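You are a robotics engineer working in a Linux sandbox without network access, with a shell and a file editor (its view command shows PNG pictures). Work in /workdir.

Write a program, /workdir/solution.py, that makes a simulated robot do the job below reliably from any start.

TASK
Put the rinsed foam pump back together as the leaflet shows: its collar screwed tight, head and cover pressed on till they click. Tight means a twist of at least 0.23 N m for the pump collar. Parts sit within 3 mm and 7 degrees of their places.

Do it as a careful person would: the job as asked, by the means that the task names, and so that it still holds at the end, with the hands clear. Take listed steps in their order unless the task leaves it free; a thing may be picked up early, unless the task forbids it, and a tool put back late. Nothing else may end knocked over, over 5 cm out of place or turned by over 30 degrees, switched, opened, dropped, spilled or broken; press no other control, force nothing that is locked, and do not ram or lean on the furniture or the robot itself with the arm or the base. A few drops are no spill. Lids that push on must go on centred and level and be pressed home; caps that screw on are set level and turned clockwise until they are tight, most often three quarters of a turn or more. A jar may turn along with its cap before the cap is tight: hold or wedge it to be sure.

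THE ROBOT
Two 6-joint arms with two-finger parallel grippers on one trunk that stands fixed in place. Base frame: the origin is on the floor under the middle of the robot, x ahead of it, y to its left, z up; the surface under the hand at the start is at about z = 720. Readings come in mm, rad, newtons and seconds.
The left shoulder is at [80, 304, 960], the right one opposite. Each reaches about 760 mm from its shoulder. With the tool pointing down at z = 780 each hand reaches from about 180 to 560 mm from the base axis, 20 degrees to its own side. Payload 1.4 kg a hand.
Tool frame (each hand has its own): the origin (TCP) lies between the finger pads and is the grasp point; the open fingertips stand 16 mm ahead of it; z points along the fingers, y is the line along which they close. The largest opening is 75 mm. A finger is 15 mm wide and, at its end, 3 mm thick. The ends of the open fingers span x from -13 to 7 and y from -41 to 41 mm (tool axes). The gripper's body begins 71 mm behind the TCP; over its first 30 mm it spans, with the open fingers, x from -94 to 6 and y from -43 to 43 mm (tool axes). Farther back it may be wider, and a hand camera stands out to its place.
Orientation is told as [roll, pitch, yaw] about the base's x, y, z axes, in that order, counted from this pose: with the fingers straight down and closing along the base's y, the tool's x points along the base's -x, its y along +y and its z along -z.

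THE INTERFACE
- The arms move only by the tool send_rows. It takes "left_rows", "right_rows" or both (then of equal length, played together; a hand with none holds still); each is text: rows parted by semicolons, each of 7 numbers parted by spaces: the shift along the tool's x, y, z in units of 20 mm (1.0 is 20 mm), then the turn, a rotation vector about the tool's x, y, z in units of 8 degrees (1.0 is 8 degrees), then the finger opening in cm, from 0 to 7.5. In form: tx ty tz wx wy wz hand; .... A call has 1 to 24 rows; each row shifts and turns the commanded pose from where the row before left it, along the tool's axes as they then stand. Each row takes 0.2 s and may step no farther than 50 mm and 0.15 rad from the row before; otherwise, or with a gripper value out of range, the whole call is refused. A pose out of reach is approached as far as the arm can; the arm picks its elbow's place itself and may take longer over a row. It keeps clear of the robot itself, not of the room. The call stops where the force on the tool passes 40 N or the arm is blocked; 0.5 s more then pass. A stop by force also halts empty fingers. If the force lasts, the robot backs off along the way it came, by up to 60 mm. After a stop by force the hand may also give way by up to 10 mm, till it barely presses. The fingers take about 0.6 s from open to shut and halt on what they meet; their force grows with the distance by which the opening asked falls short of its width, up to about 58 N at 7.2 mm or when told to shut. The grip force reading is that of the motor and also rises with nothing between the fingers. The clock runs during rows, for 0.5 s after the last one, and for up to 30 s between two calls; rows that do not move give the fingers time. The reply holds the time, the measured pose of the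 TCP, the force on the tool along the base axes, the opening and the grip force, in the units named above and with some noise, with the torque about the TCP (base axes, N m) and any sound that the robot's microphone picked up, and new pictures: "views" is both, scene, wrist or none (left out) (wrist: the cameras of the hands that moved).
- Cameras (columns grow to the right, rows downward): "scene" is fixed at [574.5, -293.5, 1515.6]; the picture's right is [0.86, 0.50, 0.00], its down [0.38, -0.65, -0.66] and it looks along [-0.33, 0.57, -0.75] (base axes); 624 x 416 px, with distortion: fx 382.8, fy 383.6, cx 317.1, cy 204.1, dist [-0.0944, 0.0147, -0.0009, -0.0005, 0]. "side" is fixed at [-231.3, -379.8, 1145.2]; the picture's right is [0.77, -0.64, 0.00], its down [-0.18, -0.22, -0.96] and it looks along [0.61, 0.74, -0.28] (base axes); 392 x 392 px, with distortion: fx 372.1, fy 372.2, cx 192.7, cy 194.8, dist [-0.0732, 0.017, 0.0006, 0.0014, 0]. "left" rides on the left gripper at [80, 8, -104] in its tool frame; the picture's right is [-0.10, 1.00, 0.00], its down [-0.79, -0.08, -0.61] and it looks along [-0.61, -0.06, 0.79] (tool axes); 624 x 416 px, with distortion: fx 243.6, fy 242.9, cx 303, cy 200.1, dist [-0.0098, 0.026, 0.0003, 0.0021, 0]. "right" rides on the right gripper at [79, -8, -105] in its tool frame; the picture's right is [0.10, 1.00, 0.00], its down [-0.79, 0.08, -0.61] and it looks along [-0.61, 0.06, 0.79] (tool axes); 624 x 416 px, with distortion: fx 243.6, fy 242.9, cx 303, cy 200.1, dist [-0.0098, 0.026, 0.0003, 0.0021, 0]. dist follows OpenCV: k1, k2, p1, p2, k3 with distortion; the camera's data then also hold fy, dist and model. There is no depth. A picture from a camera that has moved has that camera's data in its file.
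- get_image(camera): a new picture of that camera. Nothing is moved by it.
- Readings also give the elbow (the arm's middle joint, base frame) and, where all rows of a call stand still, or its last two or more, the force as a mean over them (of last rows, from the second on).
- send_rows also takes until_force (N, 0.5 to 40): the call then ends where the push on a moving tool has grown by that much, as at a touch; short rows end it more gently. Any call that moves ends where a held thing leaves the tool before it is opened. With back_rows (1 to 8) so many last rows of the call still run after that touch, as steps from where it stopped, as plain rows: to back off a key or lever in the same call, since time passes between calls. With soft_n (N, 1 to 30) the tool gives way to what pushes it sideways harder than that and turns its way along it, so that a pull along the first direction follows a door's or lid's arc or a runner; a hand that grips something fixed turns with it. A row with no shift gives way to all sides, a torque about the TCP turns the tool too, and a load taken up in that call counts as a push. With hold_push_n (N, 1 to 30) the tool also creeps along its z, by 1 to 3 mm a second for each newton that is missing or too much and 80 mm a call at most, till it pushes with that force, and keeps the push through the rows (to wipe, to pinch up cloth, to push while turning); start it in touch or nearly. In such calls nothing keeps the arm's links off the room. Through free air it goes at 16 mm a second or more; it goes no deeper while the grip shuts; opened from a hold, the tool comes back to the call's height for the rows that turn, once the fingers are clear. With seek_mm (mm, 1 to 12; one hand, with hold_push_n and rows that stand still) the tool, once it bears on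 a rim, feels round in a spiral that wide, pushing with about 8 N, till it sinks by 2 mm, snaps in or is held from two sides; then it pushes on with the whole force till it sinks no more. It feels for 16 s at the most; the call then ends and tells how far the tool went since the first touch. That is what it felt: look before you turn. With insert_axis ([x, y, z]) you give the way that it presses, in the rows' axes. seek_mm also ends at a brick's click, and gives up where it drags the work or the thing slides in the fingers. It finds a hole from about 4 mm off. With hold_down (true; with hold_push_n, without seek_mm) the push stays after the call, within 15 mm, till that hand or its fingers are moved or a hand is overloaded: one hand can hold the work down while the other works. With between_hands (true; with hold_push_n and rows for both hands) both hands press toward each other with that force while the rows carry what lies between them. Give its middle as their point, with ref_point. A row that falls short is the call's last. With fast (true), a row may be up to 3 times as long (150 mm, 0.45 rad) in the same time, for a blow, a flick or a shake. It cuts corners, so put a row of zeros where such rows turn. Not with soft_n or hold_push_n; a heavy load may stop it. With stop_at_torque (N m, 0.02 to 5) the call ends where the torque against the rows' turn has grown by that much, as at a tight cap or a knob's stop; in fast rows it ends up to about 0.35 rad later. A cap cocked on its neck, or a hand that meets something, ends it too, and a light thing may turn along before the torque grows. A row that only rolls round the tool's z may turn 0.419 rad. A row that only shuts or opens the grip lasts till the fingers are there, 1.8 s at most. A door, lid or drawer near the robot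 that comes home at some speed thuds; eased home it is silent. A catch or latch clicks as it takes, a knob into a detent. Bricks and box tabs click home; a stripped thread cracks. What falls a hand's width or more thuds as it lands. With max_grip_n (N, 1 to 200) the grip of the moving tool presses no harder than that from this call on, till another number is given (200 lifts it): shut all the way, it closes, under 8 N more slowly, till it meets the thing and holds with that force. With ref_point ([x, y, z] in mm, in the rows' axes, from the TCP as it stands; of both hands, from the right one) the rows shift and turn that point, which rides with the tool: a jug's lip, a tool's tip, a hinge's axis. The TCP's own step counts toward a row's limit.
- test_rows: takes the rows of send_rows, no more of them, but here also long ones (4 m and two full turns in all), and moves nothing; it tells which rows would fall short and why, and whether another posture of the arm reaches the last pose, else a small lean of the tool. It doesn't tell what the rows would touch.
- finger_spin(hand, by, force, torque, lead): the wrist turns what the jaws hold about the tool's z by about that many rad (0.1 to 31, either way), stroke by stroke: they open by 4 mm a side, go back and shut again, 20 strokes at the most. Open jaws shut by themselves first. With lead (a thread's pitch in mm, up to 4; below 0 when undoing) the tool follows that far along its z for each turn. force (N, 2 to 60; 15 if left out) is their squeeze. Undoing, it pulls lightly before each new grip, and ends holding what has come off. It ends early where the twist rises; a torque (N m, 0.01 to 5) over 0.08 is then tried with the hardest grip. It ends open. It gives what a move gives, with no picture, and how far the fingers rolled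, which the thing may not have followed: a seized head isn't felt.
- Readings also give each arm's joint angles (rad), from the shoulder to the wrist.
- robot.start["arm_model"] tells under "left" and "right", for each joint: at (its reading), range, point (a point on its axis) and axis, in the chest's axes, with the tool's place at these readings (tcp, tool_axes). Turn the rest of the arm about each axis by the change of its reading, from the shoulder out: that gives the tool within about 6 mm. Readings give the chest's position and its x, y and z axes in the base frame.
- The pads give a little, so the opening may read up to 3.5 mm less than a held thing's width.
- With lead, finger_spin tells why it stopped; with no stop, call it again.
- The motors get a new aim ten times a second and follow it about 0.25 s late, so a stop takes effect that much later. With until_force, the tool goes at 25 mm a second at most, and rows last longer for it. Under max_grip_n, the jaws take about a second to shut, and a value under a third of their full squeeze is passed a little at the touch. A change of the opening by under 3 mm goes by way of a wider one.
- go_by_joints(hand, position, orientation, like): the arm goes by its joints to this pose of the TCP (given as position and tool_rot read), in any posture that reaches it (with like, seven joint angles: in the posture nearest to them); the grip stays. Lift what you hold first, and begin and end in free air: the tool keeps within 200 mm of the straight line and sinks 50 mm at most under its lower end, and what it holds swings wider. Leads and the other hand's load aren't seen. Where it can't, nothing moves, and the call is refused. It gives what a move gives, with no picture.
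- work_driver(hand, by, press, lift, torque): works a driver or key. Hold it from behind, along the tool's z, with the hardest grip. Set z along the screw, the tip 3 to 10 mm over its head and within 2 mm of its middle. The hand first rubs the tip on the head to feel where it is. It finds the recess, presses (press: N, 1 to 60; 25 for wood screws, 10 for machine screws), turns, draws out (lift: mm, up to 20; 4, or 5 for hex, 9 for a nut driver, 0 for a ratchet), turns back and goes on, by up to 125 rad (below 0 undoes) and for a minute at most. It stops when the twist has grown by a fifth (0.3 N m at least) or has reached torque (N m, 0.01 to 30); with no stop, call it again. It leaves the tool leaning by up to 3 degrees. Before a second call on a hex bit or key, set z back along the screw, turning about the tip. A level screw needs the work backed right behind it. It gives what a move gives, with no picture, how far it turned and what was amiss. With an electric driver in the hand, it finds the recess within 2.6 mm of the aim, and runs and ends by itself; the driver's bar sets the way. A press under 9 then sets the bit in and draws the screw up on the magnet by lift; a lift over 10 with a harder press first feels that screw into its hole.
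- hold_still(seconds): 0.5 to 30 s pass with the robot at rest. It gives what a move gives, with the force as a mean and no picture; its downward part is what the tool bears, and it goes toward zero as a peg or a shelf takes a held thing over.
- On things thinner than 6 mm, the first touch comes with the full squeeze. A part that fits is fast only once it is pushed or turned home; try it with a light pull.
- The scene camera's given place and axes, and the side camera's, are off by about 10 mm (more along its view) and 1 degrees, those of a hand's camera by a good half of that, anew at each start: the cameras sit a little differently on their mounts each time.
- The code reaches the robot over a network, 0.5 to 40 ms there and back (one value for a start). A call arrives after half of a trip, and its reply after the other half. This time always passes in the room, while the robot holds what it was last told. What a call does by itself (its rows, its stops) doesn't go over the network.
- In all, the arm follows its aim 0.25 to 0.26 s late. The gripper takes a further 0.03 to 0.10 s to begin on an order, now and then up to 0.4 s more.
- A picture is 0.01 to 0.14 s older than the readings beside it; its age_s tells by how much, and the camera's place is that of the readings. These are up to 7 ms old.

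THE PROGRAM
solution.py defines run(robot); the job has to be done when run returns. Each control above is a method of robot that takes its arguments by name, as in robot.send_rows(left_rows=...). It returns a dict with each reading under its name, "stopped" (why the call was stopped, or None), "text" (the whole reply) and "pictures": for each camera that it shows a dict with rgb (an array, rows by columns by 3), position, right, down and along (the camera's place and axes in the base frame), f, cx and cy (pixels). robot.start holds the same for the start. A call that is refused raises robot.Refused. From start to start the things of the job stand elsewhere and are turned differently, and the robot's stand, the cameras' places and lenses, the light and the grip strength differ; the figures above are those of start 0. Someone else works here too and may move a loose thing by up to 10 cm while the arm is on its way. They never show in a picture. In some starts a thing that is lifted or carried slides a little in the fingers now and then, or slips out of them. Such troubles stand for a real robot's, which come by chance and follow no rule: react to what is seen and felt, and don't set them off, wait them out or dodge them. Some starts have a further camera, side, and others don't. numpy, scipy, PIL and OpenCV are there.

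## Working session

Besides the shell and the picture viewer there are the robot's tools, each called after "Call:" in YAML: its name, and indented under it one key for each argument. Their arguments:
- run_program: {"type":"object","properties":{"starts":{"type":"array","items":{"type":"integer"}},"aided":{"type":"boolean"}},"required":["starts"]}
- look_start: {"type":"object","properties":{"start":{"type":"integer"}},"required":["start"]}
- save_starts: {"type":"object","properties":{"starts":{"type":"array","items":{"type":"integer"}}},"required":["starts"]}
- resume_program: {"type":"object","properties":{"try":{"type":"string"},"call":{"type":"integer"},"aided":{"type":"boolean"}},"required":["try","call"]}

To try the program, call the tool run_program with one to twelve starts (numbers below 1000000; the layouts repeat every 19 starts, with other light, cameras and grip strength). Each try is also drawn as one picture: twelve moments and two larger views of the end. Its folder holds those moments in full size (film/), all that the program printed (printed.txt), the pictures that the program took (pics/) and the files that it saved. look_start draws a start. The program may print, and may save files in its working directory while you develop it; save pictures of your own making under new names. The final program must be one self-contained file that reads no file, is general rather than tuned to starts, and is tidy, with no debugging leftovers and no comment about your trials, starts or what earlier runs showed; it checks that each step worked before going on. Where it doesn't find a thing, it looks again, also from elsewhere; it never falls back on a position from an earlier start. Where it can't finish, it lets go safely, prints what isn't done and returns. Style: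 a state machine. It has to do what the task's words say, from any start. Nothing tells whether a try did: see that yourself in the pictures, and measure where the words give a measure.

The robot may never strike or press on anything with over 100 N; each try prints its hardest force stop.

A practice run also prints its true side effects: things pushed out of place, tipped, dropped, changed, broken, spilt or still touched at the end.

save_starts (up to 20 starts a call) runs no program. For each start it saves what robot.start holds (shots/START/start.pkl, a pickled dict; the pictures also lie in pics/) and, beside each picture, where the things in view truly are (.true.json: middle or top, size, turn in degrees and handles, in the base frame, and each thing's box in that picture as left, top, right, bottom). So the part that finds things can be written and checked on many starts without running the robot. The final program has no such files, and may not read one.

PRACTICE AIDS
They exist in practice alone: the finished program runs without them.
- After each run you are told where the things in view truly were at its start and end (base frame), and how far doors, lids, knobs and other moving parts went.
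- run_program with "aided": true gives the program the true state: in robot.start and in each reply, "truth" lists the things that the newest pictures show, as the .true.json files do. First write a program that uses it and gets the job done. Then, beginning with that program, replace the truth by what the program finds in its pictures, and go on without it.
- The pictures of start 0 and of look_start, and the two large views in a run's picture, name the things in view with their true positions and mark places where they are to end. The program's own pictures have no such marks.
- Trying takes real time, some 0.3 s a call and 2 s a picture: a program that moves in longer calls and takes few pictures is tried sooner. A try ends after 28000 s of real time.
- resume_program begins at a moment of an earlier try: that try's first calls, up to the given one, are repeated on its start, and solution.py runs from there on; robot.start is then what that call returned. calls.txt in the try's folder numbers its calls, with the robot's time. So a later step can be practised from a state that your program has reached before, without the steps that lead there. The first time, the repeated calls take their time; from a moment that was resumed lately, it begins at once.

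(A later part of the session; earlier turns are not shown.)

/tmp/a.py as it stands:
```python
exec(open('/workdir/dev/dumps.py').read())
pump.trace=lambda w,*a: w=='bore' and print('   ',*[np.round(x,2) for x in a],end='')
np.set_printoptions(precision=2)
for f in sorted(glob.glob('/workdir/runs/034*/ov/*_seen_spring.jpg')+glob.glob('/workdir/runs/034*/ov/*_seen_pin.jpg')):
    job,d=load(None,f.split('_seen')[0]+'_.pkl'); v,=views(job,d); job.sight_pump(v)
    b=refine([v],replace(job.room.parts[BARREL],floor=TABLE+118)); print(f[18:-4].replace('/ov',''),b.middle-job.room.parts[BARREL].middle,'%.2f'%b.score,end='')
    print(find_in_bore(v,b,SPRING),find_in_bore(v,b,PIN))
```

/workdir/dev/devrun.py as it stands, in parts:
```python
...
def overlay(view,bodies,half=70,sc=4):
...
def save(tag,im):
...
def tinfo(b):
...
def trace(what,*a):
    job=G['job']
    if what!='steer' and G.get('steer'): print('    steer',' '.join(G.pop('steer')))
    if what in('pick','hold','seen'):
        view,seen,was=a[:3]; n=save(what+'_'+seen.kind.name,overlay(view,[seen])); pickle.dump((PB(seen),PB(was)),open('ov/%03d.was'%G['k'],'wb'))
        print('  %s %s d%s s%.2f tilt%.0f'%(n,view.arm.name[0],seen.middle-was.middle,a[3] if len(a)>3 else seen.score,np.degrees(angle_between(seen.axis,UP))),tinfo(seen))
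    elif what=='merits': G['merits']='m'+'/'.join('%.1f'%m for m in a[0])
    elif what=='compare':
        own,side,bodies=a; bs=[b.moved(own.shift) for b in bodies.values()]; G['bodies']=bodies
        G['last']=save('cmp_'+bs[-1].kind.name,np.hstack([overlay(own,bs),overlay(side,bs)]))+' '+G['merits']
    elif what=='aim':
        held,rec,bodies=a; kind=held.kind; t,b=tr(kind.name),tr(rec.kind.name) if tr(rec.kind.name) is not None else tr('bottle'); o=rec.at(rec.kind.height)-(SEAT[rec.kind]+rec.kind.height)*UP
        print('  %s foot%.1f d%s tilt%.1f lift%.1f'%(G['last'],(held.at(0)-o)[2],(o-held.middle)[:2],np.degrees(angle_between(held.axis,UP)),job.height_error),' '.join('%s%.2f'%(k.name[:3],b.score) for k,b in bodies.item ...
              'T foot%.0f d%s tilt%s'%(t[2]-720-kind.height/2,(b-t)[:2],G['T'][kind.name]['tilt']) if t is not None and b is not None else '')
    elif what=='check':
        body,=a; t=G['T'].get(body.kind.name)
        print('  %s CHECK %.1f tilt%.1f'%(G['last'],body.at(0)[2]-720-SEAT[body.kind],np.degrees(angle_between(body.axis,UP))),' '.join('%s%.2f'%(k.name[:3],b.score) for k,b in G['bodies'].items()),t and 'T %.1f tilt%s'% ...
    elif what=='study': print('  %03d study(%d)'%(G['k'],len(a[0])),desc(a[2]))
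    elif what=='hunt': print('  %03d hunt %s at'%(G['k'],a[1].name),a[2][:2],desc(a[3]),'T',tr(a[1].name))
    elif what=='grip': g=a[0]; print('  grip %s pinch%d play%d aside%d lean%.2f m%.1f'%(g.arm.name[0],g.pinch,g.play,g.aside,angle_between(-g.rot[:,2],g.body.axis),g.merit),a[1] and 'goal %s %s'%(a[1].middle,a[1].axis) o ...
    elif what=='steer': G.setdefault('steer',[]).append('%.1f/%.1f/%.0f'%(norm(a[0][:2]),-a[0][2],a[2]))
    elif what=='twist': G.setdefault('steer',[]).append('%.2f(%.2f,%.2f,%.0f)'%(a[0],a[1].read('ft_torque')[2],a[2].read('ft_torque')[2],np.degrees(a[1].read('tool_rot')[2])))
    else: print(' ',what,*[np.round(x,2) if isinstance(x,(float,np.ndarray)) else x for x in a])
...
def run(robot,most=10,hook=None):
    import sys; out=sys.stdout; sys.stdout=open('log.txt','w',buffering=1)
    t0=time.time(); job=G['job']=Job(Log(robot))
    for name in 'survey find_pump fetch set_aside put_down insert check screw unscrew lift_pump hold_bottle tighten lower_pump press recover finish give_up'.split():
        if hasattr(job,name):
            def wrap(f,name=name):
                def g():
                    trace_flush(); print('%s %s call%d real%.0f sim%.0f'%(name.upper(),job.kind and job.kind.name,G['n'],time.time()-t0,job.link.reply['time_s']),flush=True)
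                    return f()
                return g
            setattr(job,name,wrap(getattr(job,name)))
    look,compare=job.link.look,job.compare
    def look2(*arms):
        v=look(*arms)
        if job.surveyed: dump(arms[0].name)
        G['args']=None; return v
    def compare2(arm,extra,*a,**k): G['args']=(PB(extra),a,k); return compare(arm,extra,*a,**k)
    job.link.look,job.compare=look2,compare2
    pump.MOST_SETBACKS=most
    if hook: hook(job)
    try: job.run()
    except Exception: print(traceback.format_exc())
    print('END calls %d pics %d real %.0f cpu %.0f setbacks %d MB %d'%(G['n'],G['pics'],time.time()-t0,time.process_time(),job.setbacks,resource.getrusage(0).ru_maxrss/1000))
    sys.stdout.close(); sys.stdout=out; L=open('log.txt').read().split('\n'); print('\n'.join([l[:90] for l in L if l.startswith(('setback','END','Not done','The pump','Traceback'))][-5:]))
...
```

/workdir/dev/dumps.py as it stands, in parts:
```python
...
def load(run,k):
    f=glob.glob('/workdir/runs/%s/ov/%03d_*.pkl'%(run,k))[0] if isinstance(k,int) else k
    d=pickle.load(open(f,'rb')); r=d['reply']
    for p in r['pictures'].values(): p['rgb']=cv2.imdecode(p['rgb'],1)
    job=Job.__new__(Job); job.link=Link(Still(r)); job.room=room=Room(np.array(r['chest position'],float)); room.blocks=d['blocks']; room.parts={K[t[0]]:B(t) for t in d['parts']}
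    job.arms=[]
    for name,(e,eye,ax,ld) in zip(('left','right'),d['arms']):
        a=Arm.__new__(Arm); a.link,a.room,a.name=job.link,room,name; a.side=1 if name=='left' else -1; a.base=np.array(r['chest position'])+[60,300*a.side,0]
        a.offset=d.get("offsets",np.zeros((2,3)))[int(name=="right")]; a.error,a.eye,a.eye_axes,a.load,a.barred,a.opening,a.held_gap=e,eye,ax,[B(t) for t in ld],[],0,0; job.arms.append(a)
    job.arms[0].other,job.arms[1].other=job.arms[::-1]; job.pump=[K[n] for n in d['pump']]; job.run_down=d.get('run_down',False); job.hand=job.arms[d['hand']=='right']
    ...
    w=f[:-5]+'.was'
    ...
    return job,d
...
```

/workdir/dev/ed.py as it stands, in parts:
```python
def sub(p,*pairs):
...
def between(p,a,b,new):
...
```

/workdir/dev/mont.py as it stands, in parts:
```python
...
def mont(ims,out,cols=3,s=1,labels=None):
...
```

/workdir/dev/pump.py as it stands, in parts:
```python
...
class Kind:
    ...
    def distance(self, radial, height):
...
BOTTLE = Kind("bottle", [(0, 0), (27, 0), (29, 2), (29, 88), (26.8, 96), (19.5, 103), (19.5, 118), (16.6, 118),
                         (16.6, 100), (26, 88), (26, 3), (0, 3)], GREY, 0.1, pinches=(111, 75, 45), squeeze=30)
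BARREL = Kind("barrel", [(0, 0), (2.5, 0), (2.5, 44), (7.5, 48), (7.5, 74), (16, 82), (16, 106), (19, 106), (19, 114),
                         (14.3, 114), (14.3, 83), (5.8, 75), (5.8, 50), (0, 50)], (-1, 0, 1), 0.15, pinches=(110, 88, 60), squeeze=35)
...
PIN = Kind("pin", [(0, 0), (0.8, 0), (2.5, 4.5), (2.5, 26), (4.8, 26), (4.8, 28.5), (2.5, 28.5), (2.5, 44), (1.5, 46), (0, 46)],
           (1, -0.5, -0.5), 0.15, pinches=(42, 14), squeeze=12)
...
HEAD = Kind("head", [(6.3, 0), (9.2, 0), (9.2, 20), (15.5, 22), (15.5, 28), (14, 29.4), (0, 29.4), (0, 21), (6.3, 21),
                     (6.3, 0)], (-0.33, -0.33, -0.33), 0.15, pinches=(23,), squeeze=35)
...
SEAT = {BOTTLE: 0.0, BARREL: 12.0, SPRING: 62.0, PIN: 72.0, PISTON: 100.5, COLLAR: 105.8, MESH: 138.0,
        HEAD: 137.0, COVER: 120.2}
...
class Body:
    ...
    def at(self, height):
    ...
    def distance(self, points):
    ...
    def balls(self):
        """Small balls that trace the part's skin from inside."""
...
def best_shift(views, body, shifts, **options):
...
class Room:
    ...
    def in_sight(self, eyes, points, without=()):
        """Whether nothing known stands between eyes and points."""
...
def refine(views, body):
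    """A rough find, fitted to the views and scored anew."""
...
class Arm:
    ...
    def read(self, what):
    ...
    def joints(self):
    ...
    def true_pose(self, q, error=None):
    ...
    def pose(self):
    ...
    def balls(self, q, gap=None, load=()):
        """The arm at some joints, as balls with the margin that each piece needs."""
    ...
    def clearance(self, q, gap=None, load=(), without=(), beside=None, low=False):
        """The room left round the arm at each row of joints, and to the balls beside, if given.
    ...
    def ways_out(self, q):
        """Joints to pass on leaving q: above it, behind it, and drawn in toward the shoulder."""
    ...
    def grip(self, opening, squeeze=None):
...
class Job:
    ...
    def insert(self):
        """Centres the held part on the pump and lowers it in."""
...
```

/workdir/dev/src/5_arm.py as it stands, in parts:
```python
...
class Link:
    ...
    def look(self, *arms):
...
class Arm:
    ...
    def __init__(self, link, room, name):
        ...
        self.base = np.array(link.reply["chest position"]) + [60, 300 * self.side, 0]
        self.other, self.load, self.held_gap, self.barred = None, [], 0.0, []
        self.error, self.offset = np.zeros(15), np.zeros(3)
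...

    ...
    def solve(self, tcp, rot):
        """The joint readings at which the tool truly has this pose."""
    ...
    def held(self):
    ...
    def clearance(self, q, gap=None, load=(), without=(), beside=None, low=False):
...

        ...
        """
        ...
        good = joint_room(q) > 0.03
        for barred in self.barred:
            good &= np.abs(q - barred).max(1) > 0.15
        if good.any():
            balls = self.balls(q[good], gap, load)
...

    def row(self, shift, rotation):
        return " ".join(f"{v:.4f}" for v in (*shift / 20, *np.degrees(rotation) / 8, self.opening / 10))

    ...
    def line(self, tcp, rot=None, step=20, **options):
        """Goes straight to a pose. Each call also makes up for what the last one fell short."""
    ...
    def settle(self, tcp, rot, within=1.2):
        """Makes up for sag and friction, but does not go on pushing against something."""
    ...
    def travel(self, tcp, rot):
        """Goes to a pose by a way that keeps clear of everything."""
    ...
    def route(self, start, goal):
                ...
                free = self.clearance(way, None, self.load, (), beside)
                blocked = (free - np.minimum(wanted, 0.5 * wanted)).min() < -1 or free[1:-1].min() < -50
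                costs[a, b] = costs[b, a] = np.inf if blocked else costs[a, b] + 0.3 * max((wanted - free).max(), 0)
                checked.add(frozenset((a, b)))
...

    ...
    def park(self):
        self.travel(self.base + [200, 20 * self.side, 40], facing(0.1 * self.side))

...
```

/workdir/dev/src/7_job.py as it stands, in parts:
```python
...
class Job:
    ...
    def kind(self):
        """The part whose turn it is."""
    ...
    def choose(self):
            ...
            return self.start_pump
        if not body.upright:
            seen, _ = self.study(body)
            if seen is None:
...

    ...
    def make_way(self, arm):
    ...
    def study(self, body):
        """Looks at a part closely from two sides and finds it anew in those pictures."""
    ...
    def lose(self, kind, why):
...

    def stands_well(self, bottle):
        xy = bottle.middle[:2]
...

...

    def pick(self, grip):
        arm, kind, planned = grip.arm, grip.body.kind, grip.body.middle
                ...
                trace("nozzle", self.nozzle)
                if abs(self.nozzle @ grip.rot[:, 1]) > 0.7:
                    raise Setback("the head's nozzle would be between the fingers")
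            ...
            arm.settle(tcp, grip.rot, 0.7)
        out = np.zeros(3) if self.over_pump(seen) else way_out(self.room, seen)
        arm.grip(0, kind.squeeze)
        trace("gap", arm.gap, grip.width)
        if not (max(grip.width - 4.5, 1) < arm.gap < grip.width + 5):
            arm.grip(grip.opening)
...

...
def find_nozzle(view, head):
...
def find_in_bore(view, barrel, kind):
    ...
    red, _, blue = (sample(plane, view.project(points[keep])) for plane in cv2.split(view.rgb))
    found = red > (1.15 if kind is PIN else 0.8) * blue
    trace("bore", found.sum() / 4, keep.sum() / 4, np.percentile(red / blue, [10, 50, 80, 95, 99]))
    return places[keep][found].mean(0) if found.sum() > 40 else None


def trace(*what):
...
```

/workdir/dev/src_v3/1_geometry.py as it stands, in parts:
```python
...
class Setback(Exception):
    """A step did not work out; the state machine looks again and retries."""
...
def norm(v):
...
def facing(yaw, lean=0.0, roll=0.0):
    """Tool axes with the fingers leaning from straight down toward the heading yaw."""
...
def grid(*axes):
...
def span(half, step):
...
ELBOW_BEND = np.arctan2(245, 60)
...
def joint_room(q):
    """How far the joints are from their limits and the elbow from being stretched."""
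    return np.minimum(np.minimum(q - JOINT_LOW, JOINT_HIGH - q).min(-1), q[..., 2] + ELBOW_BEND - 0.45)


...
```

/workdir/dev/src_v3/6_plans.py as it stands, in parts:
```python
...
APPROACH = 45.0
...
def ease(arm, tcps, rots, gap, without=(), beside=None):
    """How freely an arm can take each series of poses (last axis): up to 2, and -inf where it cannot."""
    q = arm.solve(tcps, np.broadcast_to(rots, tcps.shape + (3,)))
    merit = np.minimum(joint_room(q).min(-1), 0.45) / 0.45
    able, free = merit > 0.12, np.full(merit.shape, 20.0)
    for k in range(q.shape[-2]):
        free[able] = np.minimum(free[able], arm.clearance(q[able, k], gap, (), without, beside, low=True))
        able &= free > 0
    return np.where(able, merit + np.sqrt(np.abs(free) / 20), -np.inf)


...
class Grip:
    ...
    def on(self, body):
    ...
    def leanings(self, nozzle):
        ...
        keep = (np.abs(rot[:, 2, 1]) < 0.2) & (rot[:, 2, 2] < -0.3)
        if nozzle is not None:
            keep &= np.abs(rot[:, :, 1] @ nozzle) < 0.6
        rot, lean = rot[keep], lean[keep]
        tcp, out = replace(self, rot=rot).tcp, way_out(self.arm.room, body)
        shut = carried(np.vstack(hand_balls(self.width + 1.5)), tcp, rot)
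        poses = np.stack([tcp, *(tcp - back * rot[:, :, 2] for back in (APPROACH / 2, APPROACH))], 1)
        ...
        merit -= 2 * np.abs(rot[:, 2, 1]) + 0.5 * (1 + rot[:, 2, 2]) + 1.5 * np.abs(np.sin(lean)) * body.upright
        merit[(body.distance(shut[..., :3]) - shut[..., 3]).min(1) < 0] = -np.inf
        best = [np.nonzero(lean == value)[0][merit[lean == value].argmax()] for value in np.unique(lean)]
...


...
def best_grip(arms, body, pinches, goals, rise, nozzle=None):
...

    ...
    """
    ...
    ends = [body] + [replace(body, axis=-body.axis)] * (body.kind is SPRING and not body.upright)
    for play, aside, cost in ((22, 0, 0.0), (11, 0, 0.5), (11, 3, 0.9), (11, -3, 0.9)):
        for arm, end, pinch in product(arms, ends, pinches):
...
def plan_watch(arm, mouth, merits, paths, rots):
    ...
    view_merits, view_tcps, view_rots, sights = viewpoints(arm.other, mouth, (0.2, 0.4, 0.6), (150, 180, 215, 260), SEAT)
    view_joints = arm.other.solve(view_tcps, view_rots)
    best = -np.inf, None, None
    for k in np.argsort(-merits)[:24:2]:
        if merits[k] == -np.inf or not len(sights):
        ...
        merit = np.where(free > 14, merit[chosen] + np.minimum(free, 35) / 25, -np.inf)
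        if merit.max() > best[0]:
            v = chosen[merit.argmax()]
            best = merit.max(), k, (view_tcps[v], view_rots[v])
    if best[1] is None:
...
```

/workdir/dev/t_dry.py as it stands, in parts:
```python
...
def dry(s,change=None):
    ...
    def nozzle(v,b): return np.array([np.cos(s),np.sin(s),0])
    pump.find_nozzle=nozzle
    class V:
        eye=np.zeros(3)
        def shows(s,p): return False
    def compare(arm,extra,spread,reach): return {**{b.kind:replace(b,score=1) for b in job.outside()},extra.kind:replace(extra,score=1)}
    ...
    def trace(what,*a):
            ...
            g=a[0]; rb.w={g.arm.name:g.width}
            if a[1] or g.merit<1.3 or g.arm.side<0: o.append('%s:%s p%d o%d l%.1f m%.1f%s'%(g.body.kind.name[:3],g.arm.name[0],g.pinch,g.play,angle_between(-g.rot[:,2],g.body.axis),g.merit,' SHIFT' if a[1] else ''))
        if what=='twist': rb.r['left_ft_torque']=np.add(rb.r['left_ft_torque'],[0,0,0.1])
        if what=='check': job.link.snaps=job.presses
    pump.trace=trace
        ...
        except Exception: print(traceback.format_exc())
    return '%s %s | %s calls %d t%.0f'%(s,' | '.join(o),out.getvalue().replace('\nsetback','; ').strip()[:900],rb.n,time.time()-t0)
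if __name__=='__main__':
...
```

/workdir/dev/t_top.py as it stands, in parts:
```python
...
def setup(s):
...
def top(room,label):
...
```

```bash
cd /workdir/dev; cat > /tmp/e.py <<'E'
from ed import *
sub('7_job.py',("""    found = red > (1.15 if kind is PIN else 0.8) * blue
    trace("bore", found.sum() / 4, keep.sum() / 4, np.percentile(red / blue, [10, 50, 80, 95, 99]))
""","""    warmth = red / (blue + 0.02)
    found = warmth > (2.6 if kind is PIN else 1.55) * np.median(np.r_[warmth, 0.46])
    trace("bore", found.sum() / 4, keep.sum() / 4)
"""),("if abs(self.nozzle @ grip.rot[:, 1]) > 0.7:","if abs(self.nozzle @ grip.rot[:, 1]) > 0.55:"))
sub('6_plans.py',("np.abs(rot[:, :, 1] @ nozzle) < 0.6","np.abs(rot[:, :, 1] @ nozzle) < 0.35"))
s=open('devrun.py').read()
s=s.replace("""    elif what=='merits':""","""    elif what=='peer':
        view,body,off=a; print('  %s PEER'%save('peer_'+body.kind.name,overlay(view,[body])),off,tinfo(body))
    elif what=='merits':""").replace("insert check screw","insert check check_collar screw")
open('devrun.py','w').write(s)
s=open('t_dry.py').read()
s=s.replace("    pump.find_nozzle=nozzle\n","    pump.find_nozzle=nozzle; pump.find_in_bore=lambda *a:np.zeros(3)\n").replace("if what=='check': job.link.snaps=job.presses","if what=='check': job.link.snaps=1")
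open('t_dry.py','w').write(s)
E
PYTHONPATH=. python3 /tmp/e.py; sh build.sh; python3 /tmp/a.py | cut -c1-130; time sh both.sh t_dry.py
```

```text
start0/017_seen_spring [ 0.61 -0.41  0.37] 0.68    59.0 320.0    0.0 320.0[ 0.68 -1.57  0.  ] None
start0/023_seen_pin [-0.53  0.24  0.33] 0.00    51.0 275.25    25.75 275.25[-0.32 -3.41  0.  ] [-0.32 -3.04  0.  ]
start1/014_seen_spring [-0.1  0.6  0.3] 0.76    87.5 447.25    0.0 447.25[-0.88 -0.53  0.  ] None
start1/020_seen_pin [0.12 0.76 0.35] 0.77    111.75 447.25    71.5 447.25[-1.02 -0.21  0.  ] [-1.02  0.36  0.  ]
start2/014_seen_spring [ 0.28 -1.11  0.83] 0.76    55.75 447.25    0.0 447.25[-1.   -0.74  0.  ] None
start2/020_seen_pin [ 0.09 -0.31  0.09] 0.76    100.25 447.25    67.25 447.25[-0.8  -0.44  0.  ] [-0.78 -0.25  0.  ]
start3/017_seen_spring [-0.2   0.3   0.38] 0.77    71.0 447.25    0.0 447.25[-0.9  -0.21  0.  ] None
start3/023_seen_pin [-0.61 -0.05  0.15] 0.77    95.0 447.25    65.25 447.25[-1.27 -0.31  0.  ] [-1.16 -0.21  0.  ]
start5/014_seen_spring [-0.96 -0.23  0.82] 0.77    71.0 447.25    0.0 447.25[-0.91 -0.63  0.  ] None
start5/020_seen_pin [-0.14  0.39  0.48] 0.77    97.0 447.25    62.0 447.25[-1.61 -0.84  0.  ] [-1.44 -0.99  0.  ]
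start7/014_seen_spring [-0.45 -0.51  0.67] 0.76    65.25 447.25    0.0 447.25[-0.45 -0.99  0.  ] None
start7/020_seen_pin [-1.18 -0.32  0.91] 0.76    97.5 447.25    62.5 447.25[-0.58 -0.64  0.  ] [-0.36 -0.45  0.  ]
0 bot:l p111 o22 l0.1 m1.4 SHIFT | cov:l p33 o22 l0.6 m0.9 | The pump is assembled. calls 352 t53
1  | setback: the head's nozzle would be between the fingers
The pump is assembled. calls 340 t33
2  | setback: the head's nozzle would be between the fingers
The pump is assembled. calls 346 t31
3 bot:l p111 o22 l0.0 m1.8 SHIFT | setback: the head's nozzle would be between the fingers
The pump is assembled. calls 345 t39
4 bar:l p60 o22 l1.6 m1.6 SHIFT | col:l p9 o22 l0.5 m1.0 | setback: the head's nozzle would be between the fingers
The pump is assembled. calls 356 t38
5 col:l p9 o22 l0.6 m0.7 | setback: the head's nozzle would be between the fingers
The pump is assembled. calls 338 t29
6 bot:l p111 o22 l0.0 m1.8 SHIFT | bar:l p60 o22 l1.5 m1.3 SHIFT | hea:l p23 o22 l0.1 m1.1 | setback: the head's nozzle would be between the fingers
The pump is assembled. calls 379 t47
7  | setback: the head's nozzle would be between the fingers
The pump is assembled. calls 341 t45
8 bot:l p111 o22 l0.2 m1.6 SHIFT | bar:l p110 o22 l1.9 m1.9 SHIFT | setback: the right arm has no clear way
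The pump is assembled. calls 373 t42
9 bot:l p111 o22 l0.0 m2.0 SHIFT | bar:l p60 o22 l1.3 m1.5 SHIFT | hea:l p23 o22 l0.0 m1.2 | setback: the head's nozzle would be between the fingers
The pump is assembled. calls 381 t48
10 bot:l p111 o22 l0.9 m0.6 SHIFT | bar:l p110 o22 l1.2 m1.3 | spr:l p32 o22 l1.8 m0.9 SHIFT | hea:l p23 o22 l0.4 m1.3 | hea:l p23 o22 l0.5 m1.0 | setback: the head's nozzle would be between the fingers
The pump is assembled. calls 381 t53
11 bot:l p111 o22 l0.0 m1.9 SHIFT | spr:l p32 o22 l0.4 m1.1 | setback: the right arm has no clear way; : the right arm has no clear way; : the right arm has no clear way; : there is no room for the right arm where it should go; : there is no room for the right arm where it should go
Not done: the mesh is not fitted; the head is not fitted; the cover is not fitted; the collar is not tight calls 210 t25
12 bot:l p45 o22 l0.4 m1.1 SHIFT | bar:l p88 o22 l1.8 m1.3 SHIFT | hea:l p23 o22 l0.2 m0.9 | setback: the head's nozzle would be between the fingers
The pump is assembled. calls 382 t48
13 hea:l p23 o22 l0.4 m1.1 | setback: the head's nozzle would be between the fingers
The pump is assembled. calls 333 t34
14  | setback: the spring cannot be gripped where it seems to be; : the spring is nowhere to be seen; : the head's nozzle would be between the fingers
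Not done: the head is not fitted; the cover is not fitted calls 296 t31
15 bot:l p111 o22 l0.0 m1.6 SHIFT | mes:l p18 o22 l0.5 m1.0 | setback: the head's nozzle would be between the fingers
The pump is assembled. calls 359 t30
16 bar:l p88 o22 l1.6 m1.7 SHIFT | setback: the head's nozzle would be between the fingers; : the head cannot be gripped where it seems to be; : the head is nowhere to be seen
Not done: the head is not fitted; the cover is not fitted calls 354 t35
17 bot:l p111 o22 l0.0 m2.0 SHIFT | The pump is assembled. calls 353 t32
18 col:l p9 o22 l0.5 m1.0 | The pump is assembled. calls 338 t32
real	6m54.645s
user	11m55.529s
sys	0m3.878s
```

Call:
look_start:
  start: 14

```text
time_s: 0.0
left_position: [326.8, 384.6, 977.3]
left_tool_rot: [-0.004, 0.018, -0.005]
left_ft_force: [0.1, -0.4, -0.4]
left_ft_torque: [0.02, -0.01, -0.01]
left_finger_gap: 74.9
left_gripper_force: 0.0
left_joint angles: [-0.265, 0.206, 0.0, 1.613, 1.34, 1.573, -0.271]
left_elbow: [130.2, 319.5, 1220.1]
right_position: [272.1, 4.6, 977.5]
right_tool_rot: [0.002, 0.005, 0.002]
right_ft_force: [-0.1, -0.5, 0.1]
right_ft_torque: [-0.01, 0.0, 0.0]
right_finger_gap: 75.1
right_gripper_force: 0.0
right_joint angles: [0.869, 0.504, 0.0, 1.201, 1.438, 1.566, 0.867]
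right_elbow: [154.5, -188.8, 1188.9]
chest position: [0.2, 0.0, 959.9]
chest axes: [[1.0, 0.0, 0.0], [0.0, 1.0, 0.0], [0.0, 0.0, 1.0]]
pictures: runs/035_start14/pics/000_scene.png, runs/035_start14/pics/000_right.png, runs/035_start14/pics/000_left.png, runs/035_start14/pics/000_side.png
```

```bash
cd /workdir/dev; cat > /tmp/a.py <<'E'
import cv2,sys; sys.path.insert(0,'/workdir/dev')
from mont import mont
a=cv2.imread('/workdir/shots/14/pics/000_scene.png') if __import__('os').path.exists('/workdir/shots/14/pics/000_scene.png') else None
b=cv2.imread('/workdir/runs/035_start14/pics/000_scene.png'); print(b.shape, a is not None)
from t_top import *
job=setup(14); t=top(job.room,14)
mont([cv2.resize((a if a is not None else b)[60:330,150:520],None,fx=2.2,fy=2.2,interpolation=cv2.INTER_CUBIC),cv2.resize(t,None,fx=2,fy=2,interpolation=0)],'/tmp/m.png',2)
for k,b in job.room.parts.items(): print(k.name,b.middle,b.axis)
for b in job.room.blocks['holder']: print(b[0],b[1][:,0],b[2])
print(job.room.blocks['leaflet'])
E
python3 /tmp/a.py; cat t_plan.py | head -30
```

```text
(416, 624, 3) True
bottle [338.  201.8 782. ] [0. 0. 1.]
barrel [401.9 415.1 731.5] [-1.   0.1  0.2]
spring [529.6 370.6 743. ] [0. 0. 1.]
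pin [372.3 356.3 748. ] [0. 0. 1.]
piston [461.1 463.  743.6] [0. 0. 1.]
collar [280.2  22.4 735.1] [0. 0. 1.]
mesh [513.3 234.9 730. ] [0. 0. 1.]
head [403.4 277.8 733. ] [0. 0. 1.]
cover [419.7  63.7 745.5] [0. 0. 1.]
[415.2 363.5 718. ] [1.  0.2 0. ] [114.5  30.    7. ]
[374.3 356.6 730. ] [1.  0.2 0. ] [67. 12. 10.]
[464.5 371.9 762. ] [1.  0.2 0. ] [ 2.5 22.  42. ]
[516.7 380.7 762. ] [1.  0.2 0. ] [ 2.5 22.  42. ]
[490.6 376.3 801. ] [1.  0.2 0. ] [29. 22.  3.]
[490.6 376.3 726. ] [1.  0.2 0. ] [29. 22.  6.]
[(array([732.1, 204.6, 819.2]), array([[ 0.5,  0. , -0.9],
       [-0. ,  1. ,  0. ],
       [ 0.9,  0. ,  0.5]]), array([153.5, 214. ,  77. ]))]
from cache import *; import time
np.set_printoptions(suppress=True,linewidth=220,precision=1)
class Fake:
    class Refused(Exception): pass
    def __init__(s,start): s.start=start; s.r=dict(start); s.n=0
    def send_rows(s,views=None,**kw):
        s.n+=1; s.r=r=dict(s.r); r['text']=''; r['stopped']=None
        for h in ('left','right'):
            if h+'_rows' in kw:
                p=np.array(r[h+'_position'],float); R=Rotation.from_euler('xyz',r[h+'_tool_rot']).as_matrix()@DOWN
                for row in kw[h+'_rows'].split(';'):
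                    v=np.array(row.split(),float); assert norm(v[:3])<2.5 and norm(v[3:6])*8<np.degrees(0.15),v
                    p=p+R@v[:3]*20; R=R@turn(np.radians(8*v[3:6])); r[h+'_finger_gap']=max(v[6]*10,s.w.get(h,0))
                r[h+'_position']=p; r[h+'_tool_rot']=Rotation.from_matrix(R@DOWN).as_euler('xyz')
        return r
def plan(s):
    S=pickle.load(open(f'surveys/{s}.pkl','rb')); E,P=pickle.load(open(f'surveys/cal{s}.pk','rb')); blocks,parts=pickle.load(open(f'surveys/map{s}.pk','rb'))
    rb=Fake(S[0]); rb.w={}; job=Job(rb); room=job.room; room.blocks=blocks
    for a,e in zip(job.arms,E): a.error=e
    room.parts={k:Body(k,*parts[k.name]) for k in SEAT}
    if s==14: _,_,_,T=survey(s); room.parts[SPRING]=Body(SPRING,T['spring'][0]['c'],UP)
    def pick(grip):
        arm=grip.arm; job.make_way(arm); arm.grip(opening_for(grip.body.kind)); tcp=pinch_point(grip.body,grip.rot)
        arm.travel(tcp-APPROACH*grip.rot[:,2],grip.rot); arm.line(tcp,grip.rot); out=way_out(room,grip.body); rb.w[arm.name]=grip.body.kind.width; arm.grip(0)
        room.parts.pop(grip.body.kind); arm.take([grip.body]); arm.line(tcp+out+50*UP,grip.rot)
        o.append('%s:%s%.2f/%.1f%s'%(grip.body.kind.name[:3],arm.name[0],grip.lean,grip.merit,' out%s'%out.round() if out.any() else ''))
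    job.pick=pick; o=[]; t=time.time()
    for kind in SEAT:
      try:
        if kind is BOTTLE and job.stands_well(room.parts[BOTTLE]): job.pump=[BOTTLE]; o.append('stay%s'%job.spot.round()); continue
```

View /tmp/m.png

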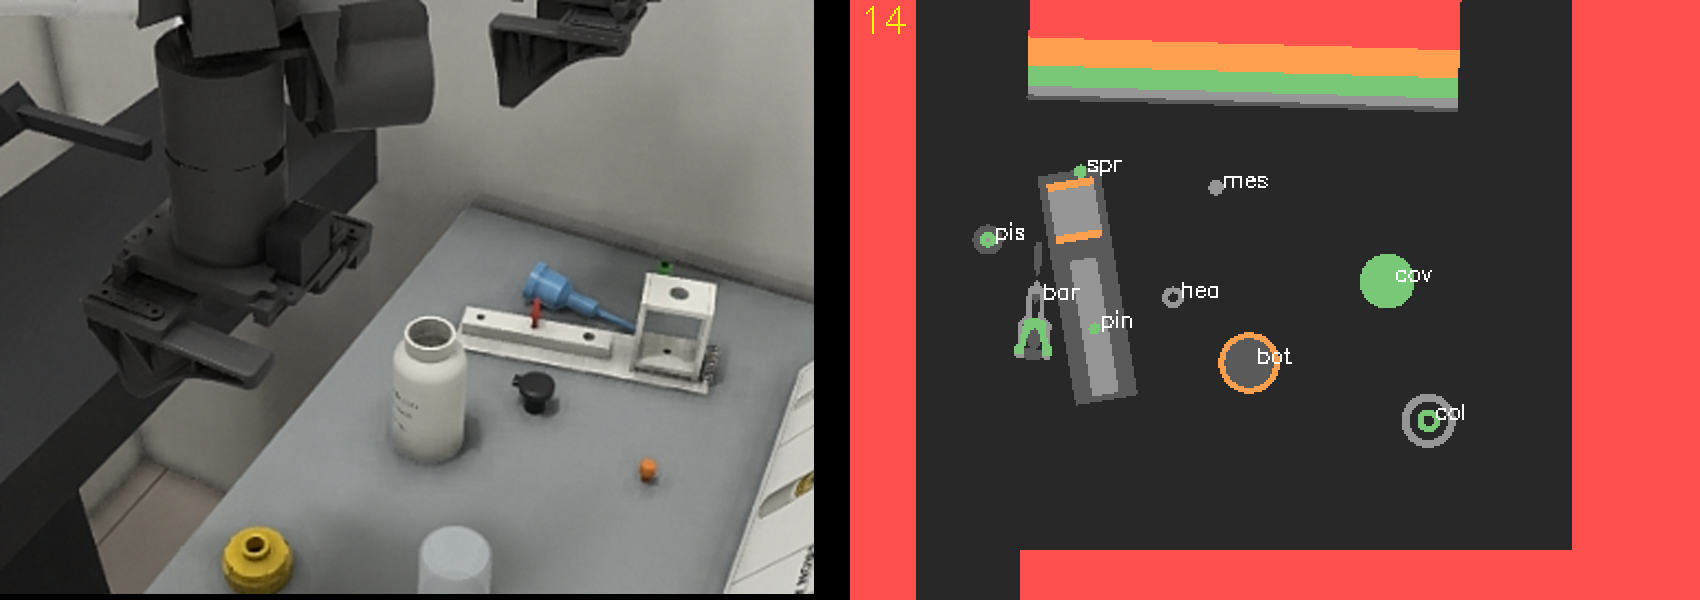

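```bash
cd /workdir/dev; cat > /tmp/a.py <<'E'
import sys; sys.path.insert(0,'/workdir/dev')
from t_dry import *
np.set_printoptions(precision=2)
def change(job):
    a=job.arms[1]; r=a.route
    def route(s,g):
        try: return r(s,g)
        except Setback as e:
            beside=a.other.balls(a.other.joints(),load=a.other.load); way=np.linspace(s,g,12)
            print(job.kind.name,job.spot,'\n start',s,a.true_pose(s)[0],'\n goal',g,a.true_pose(g)[0],a.true_pose(g)[1][:,2],'\n left',a.other.joints(),a.other.pose()[0],'\n',a.clearance(way,None,(),(),beside).round(),a.clearance(way).round(),'\n',a.clearance(a.ways_out(g),None,(),(),beside).round(),a.clearance(a.ways_out(s),None,(),(),beside).round(),file=sys.stderr); raise
    a.route=route
for s in (8,11): print(dry(s,change))
E
python3 /tmp/a.py
```

```text
8 bot:l p111 o22 l0.2 m1.6 SHIFT | bar:l p110 o22 l1.9 m1.9 SHIFT | setback: the right arm has no clear way
The pump is assembled. calls 373 t42
11 bot:l p111 o22 l0.0 m1.9 SHIFT | spr:l p32 o22 l0.4 m1.1 | setback: the right arm has no clear way; : the right arm has no clear way; : the right arm has no clear way; : there is no room for the right arm where it should go; : there is no room for the right arm where it should go
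Not done: the mesh is not fitted; the head is not fitted; the cover is not fitted; the collar is not tight calls 210 t23mesh [410.02 129.99] 
 start [-0.1  -0.09  0.27 -0.18 -0.01  0.03] [ 260.1 -320.1  999.9] 
 goal [ 1.24  0.85 -0.31 -1.39 -0.86 -0.57] [356.16 216.94 896.61] [ 0.87  0.21 -0.44] 
 left [-0.54  0.59 -0.14 -0.43  0.01 -0.92] [410.02 129.99 888.31] 
 [  38.   38.   38.   20.   15.   38.   16.  -44.  -70.  -56. -100. -100.] [  38.   38.   38.   20.   15.   38.   38.   38.   38.   30. -100. -100.] 
 [-100.  -36. -100. -100.  -32.    1.  -10. -100.] [  38. -100. -100. -100. -100. -100.   38. -100.]
mesh [419.95 140.03] 
 start [-0.09 -0.08  0.26 -0.19 -0.01  0.07] [ 260.  -319.9 1000. ] 
 goal [ 1.2   0.83 -0.32 -1.27 -0.52 -0.42] [330.59 216.46 872.36] [ 0.67  0.36 -0.65] 
 left [-0.52  0.59 -0.14 -0.48  0.01 -0.95] [419.94 140.03 888.3 ] 
 [  38.   38.   38.   26.    6.   23.   21.  -26.  -64.  -53. -100. -100.] [  38.   38.   38.   26.    6.   23.   38.   38.   38.   23. -100. -100.] 
 [-100.  -37. -100. -100.  -60.    0.   -6. -100.] [  38. -100. -100. -100. -100. -100.   37. -100.]
mesh [419.95 140.03] 
 start [-0.09 -0.08  0.26 -0.19 -0.01  0.07] [ 260.  -319.9 1000. ] 
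 goal [ 1.2   0.95 -0.51 -1.34 -0.83 -0.48] [384.94 227.71 901.17] [ 0.87  0.21 -0.44] 
 left [-0.52  0.56 -0.27 -0.32  0.01 -0.95] [419.94 140.04 933.3 ] 
 [  38.   38.   38.   13.  -11.   14.   10.  -34.  -69.  -47. -100. -100.] [  38.   38.   38.   13.  -11.   14.   38.   38.   38.   36. -100. -100.] 
 [-100.  -22. -100. -100.  -56.    0.  -22. -100.] [  38. -100. -100. -100. -100. -100.   37. -100.]
mesh [419.95 140.03] 
 start [ 1.23  0.73 -0.19 -1.17 -1.02 -0.81] [350.72 148.92 908.13] 
 goal [-0.09 -0.08  0.26 -0.19 -0.01  0.07] [ 260.  -319.9 1000. ] [ 0. -0. -1.] 
 left [-0.52  0.56 -0.27 -0.32  0.01 -0.95] [419.94 140.04 933.3 ] 
 [  19.  -17.  -24.  -38.   -9.   29.   16.   24.   31.   38. -100. -100.] [  32.   34.   38.   38.   38.   38.   16.   24.   31.   38. -100. -100.] 
 [-100. -100. -100. -100. -100. -100. -100. -100.] [  -9.  -42.  -88.   -5.  -23.   -0.   17. -100.]
mesh [419.95 140.03] 
 start [ 1.23  0.73 -0.19 -1.17 -1.02 -0.81] [350.72 148.92 908.13] 
 goal [-0.09 -0.08  0.26 -0.19 -0.01  0.07] [ 260.  -319.9 1000. ] [ 0. -0. -1.] 
 left [-0.52  0.56 -0.27 -0.32  0.01 -0.95] [419.94 140.04 933.3 ] 
 [  19.  -17.  -24.  -38.   -9.   29.   16.   24.   31.   38. -100. -100.] [  32.   34.   38.   38.   38.   38.   16.   24.   31.   38. -100. -100.] 
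 [-100. -100. -100. -100. -100. -100. -100. -100.] [  -9.  -42.  -88.   -5.  -23.   -0.   17. -100.]
mesh [419.95 140.03] 
 start [ 1.23  0.73 -0.19 -1.17 -1.02 -0.81] [350.72 148.92 908.13] 
 goal [-0.09 -0.08  0.26 -0.19 -0.01  0.07] [ 260.  -319.9 1000. ] [ 0. -0. -1.] 
 left [ 0.09 -0.15  0.33 -0.22  0.01  0.01] [ 259.99  320.1  1000.  ] 
 [  18.   34.   38.   38.   38.   38.   16.   24.   31.   38. -100. -100.] [  32.   34.   38.   38.   38.   38.   16.   24.   31.   38. -100. -100.] 
 [-100. -100. -100. -100. -100. -100. -100. -100.] [  24.   37.   25.   -5.   30.   -0.   38. -100.]
```

```bash
cd /workdir/dev; cat > /tmp/e.py <<'E'
from ed import *
sub('5_arm.py',("""        for barred in self.barred:
            good &= np.abs(q - barred).max(1) > 0.15
""",""),
("""    def row(self, shift, rotation):""","""    def shuns(self, q):
        \"\"\"Which rows of joints are close to some that the arm has failed to get to.\"\"\"
        return (np.abs(q[..., None, :] - np.reshape(self.barred, (-1, 6))).max(-1) < 0.15).any(-1)

    def row(self, shift, rotation):"""),
("""                blocked = (free - np.minimum(wanted, 0.5 * wanted)).min() < -1 or free[1:-1].min() < -50
""","""                blocked = ((free - np.minimum(wanted, 0.5 * wanted)).min() < -1 or free[1:-1].min() < -50
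                           or self.shuns(way[cdist(way, ends, "chebyshev").min(1) > 0.3]).any())
"""),
("""        self.travel(self.base + [200, 20 * self.side, 40], facing(0.1 * self.side))""","""        self.travel(*self.parked)"""),
("""        self.other, self.load,""","""        self.parked = self.base + [200, 20 * self.side, 40], facing(0.1 * self.side)
        self.other, self.load,"""))
sub('1_geometry.py',("q[..., 2] + ELBOW_BEND - 0.45)","0.6 * (q[..., 2] + ELBOW_BEND - 0.2))"))
sub('6_plans.py',
("""    able, free = merit > 0.12, np.full(merit.shape, 20.0)
""","""    able, free = (merit > 0.12) & ~arm.shuns(q).any(-1), np.full(merit.shape, 20.0)
"""),
("""    return np.where(able, merit + np.sqrt(np.abs(free) / 20), -np.inf)""","""    return np.where(able, merit + np.sqrt(np.abs(free) / 20) - 1.5 * np.exp(-np.abs(free) / 2.5), -np.inf)"""),
('''"""How freely an arm can take each series of poses (last axis): up to 2, and -inf where it cannot."""''','''"""How freely an arm can take each series of poses (last axis): up to 2, and -inf where it cannot."""'''),
("""        if nozzle is not None:
            keep &= np.abs(rot[:, :, 1] @ nozzle) < 0.35
""",""),
("""        merit[(body.distance(shut""","""        if nozzle is not None:
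            merit -= 4 * np.maximum(np.abs(rot[:, :, 1] @ nozzle) - 0.3, 0)
        able = merit > -np.inf
        merit[able] -= 1.5 * ~self.arm.room.in_sight(poses[able, 1] + rot[able] @ self.arm.eye, body.at(self.pinch), (body.kind,))
        merit[(body.distance(shut"""),
("""    view_joints = arm.other.solve(view_tcps, view_rots)
""","""    view_joints = arm.other.solve(view_tcps, view_rots)
    coming = np.linspace(arm.other.solve(*arm.other.parked), view_joints, 8, axis=1)[:, 3:-1]
"""),
("""        if merit.max() > best[0]:
            v = chosen[merit.argmax()]
""","""        chosen, merit = chosen[np.argsort(-merit)[:200:5]], -np.sort(-merit)[:200:5]
        free = arm.other.clearance(coming[chosen].reshape(-1, 6), 75.0, without=(*SEAT, "table"), beside=beside)
        merit += np.minimum(free.reshape(len(chosen), -1).min(1), 0) / 25
        if merit.max() > best[0]:
            v = chosen[merit.argmax()]
"""))
sub('7_job.py',
("""        if not body.upright:
            seen, _ = self.study(body)""","""        if not body.upright or self.hemmed_in(body):
            seen, _ = self.study(body)"""),
("""    def stands_well(self, bottle):""","""    def hemmed_in(self, body):
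        \"\"\"Whether something taller stands right beside a part on the table.\"\"\"
        return self.room.distance(body.at(body.kind.height + 25), (*SEAT, "table")) < 20

    def stands_well(self, bottle):"""))
between('7_job.py','    def pick(self, grip):','        out = np.zeros(3) if self.over_pump','''    def sight_part(self, grip, reach):
        """The part that a hand is about to take, found anew unless it is hidden from that hand."""
        (view,), body = self.link.look(grip.arm), grip.body
        if not self.room.in_sight(view.eye, body.at(grip.pinch), SEAT):
            return body
        seen = refine([view], best_shift([view], body, grid(span(reach, 1), span(reach, 1), [0])))
        trace("pick", view, seen, body)
        if seen.score < 0.3:
            self.lose(body.kind, "is not where it was")
        self.room.parts[body.kind] = seen
        if body.kind is HEAD and seen.upright and self.nozzle is None:
            self.nozzle = find_nozzle(view, seen)
            trace("nozzle", self.nozzle)
            if abs(self.nozzle @ grip.rot[:, 1]) > 0.5:
                raise Setback("the head's nozzle would be between the fingers")
        return seen

    def pick(self, grip):
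        arm, kind, planned = grip.arm, grip.body.kind, grip.body.middle
        self.make_way(arm)
        arm.grip(grip.opening)
        stages = [(14, 16), (0, 7)]
        backs = np.array([APPROACH, APPROACH + 35])
        free = arm.clearance(arm.solve(grip.tcp - backs[:, None] * grip.rot[:, 2], np.array([grip.rot] * 2)), without=(kind,))
        far = free[0] < 10 and free[1] > free[0] + 3
        arm.travel(grip.tcp - backs[int(far)] * grip.rot[:, 2], grip.rot)
        for back, reach in [(APPROACH + 15, 16)] * int(far) + stages:
            seen = self.sight_part(grip, reach)
            if norm(seen.middle - planned) > 14:
                raise Setback(f"the {kind.name} has moved")
            grip = grip.on(seen)
            tcp = grip.tcp - back * grip.rot[:, 2]
            if not arm.line(tcp, grip.rot, step=8, until_force=12):
                arm.barred.append(arm.solve(grip.tcp, grip.rot))
                raise Setback(f"a finger met something at the {kind.name}")
            arm.settle(tcp, grip.rot, 0.7)
''')
sub('7_job.py',("< arm.gap < grip.width + 5):","< arm.gap < grip.width + (10 if kind is HEAD else 5)):"))
s=open('dumps.py').read()
s=s.replace("        a.offset=d.get","        a.parked=a.base+[200,20*a.side,40],facing(0.1*a.side); a.offset=d.get"); open('dumps.py','w').write(s)
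s=open('t_dry.py').read()
s=s.replace("        eye=np.zeros(3)\n","        eye=np.array([300,200,2000.])\n").replace("out.getvalue().replace(","out.getvalue().replace(\"setback: the head's nozzle would be between the fingers\\n\",'N ').replace('The pump is assembled.','OK').replace(").replace("o.append('%s:%s p%d o%d l%.1f m%.1f%s'%(g.body.kind.name[:3],g.arm.name[0],g.pinch,g.play,","o.append('%s:%s p%d o%d a%d l%.1f m%.1f%s'%(g.body.kind.name[:3],g.arm.name[0],g.pinch,g.play,g.aside,"); open('t_dry.py','w').write(s)
E
PYTHONPATH=. python3 /tmp/e.py; sh build.sh; (python3 t_dry.py 14 8 & python3 t_dry.py 11 16; wait)
```

```text
14 spr:l p32 o22 a0 l0.0 m-1.8 | N OK calls 343 t25
11 bot:l p111 o22 a0 l0.0 m1.9 SHIFT | bar:l p110 o22 a0 l1.3 m1.3 | spr:l p32 o22 a0 l0.4 m1.1 | OK calls 347 t29
8 bot:l p111 o22 a0 l0.1 m1.6 SHIFT | bar:l p110 o22 a0 l1.9 m1.9 SHIFT | OK calls 370 t26
16 bar:l p88 o22 a0 l1.6 m1.6 SHIFT | hea:l p23 o22 a0 l0.5 m-0.0 | cov:l p33 o22 a0 l0.6 m1.1 | N OK calls 371 t26
```

```bash
cd /workdir/dev; cat > /tmp/e.py <<'E'
from ed import *
sub('5_arm.py',('''"""Which rows of joints are close to some that the arm has failed to get to."""
        return (np.abs(q[..., None, :] - np.reshape(self.barred, (-1, 6))).max(-1) < 0.15).any(-1)''','''"""For each row of joints, how often the arm has failed to get to about there."""
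        return (np.abs(q[..., None, :] - np.reshape(self.barred, (-1, 6))).max(-1) < 0.15).sum(-1)'''))
sub('6_plans.py',
("""    able, free = (merit > 0.12) & ~arm.shuns(q).any(-1), np.full(merit.shape, 20.0)
""","""    able, free = merit > 0.12, np.full(merit.shape, 20.0)
"""),
("""    return np.where(able, merit + np.sqrt(np.abs(free) / 20) - 1.5 * np.exp(-np.abs(free) / 2.5), -np.inf)""",
"""    merit += np.sqrt(np.abs(free) / 20) - 1.5 * np.exp(-np.abs(free) / 2.5) - 2 * arm.shuns(q).max(-1)
    return np.where(able, merit, -np.inf)"""),
("((22, 0, 0.0), (11, 0, 0.5), (11, 3, 0.9), (11, -3, 0.9))","((22, 0, 0.0), (22, -3, 0.3), (11, 0, 0.5), (11, -3, 0.8), (11, 3, 0.9))"))
E
PYTHONPATH=. python3 /tmp/e.py; sh build.sh; python3 t_dry.py 14; cat > /workdir/solution.py <<'E'
import sys; sys.path.insert(0,'/workdir/dev')
import devrun; from devrun import *
def hook(job):
    choose=job.choose
    def ch():
        job.pump=[BOTTLE,BARREL]
        if job.carrier:
            a=job.carrier; v,=job.link.look(a); b=a.held()[0]; s=refine([v],best_shift([v],b,grid(span(8,1),span(8,1),[0]))); trace('seen',v,s,b); return None
        return choose()
    job.choose=ch
def run(robot): devrun.run(robot,6,hook)
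E
```

```text
14 spr:l p32 o22 a0 l0.0 m-1.8 | N OK calls 343 t35
```

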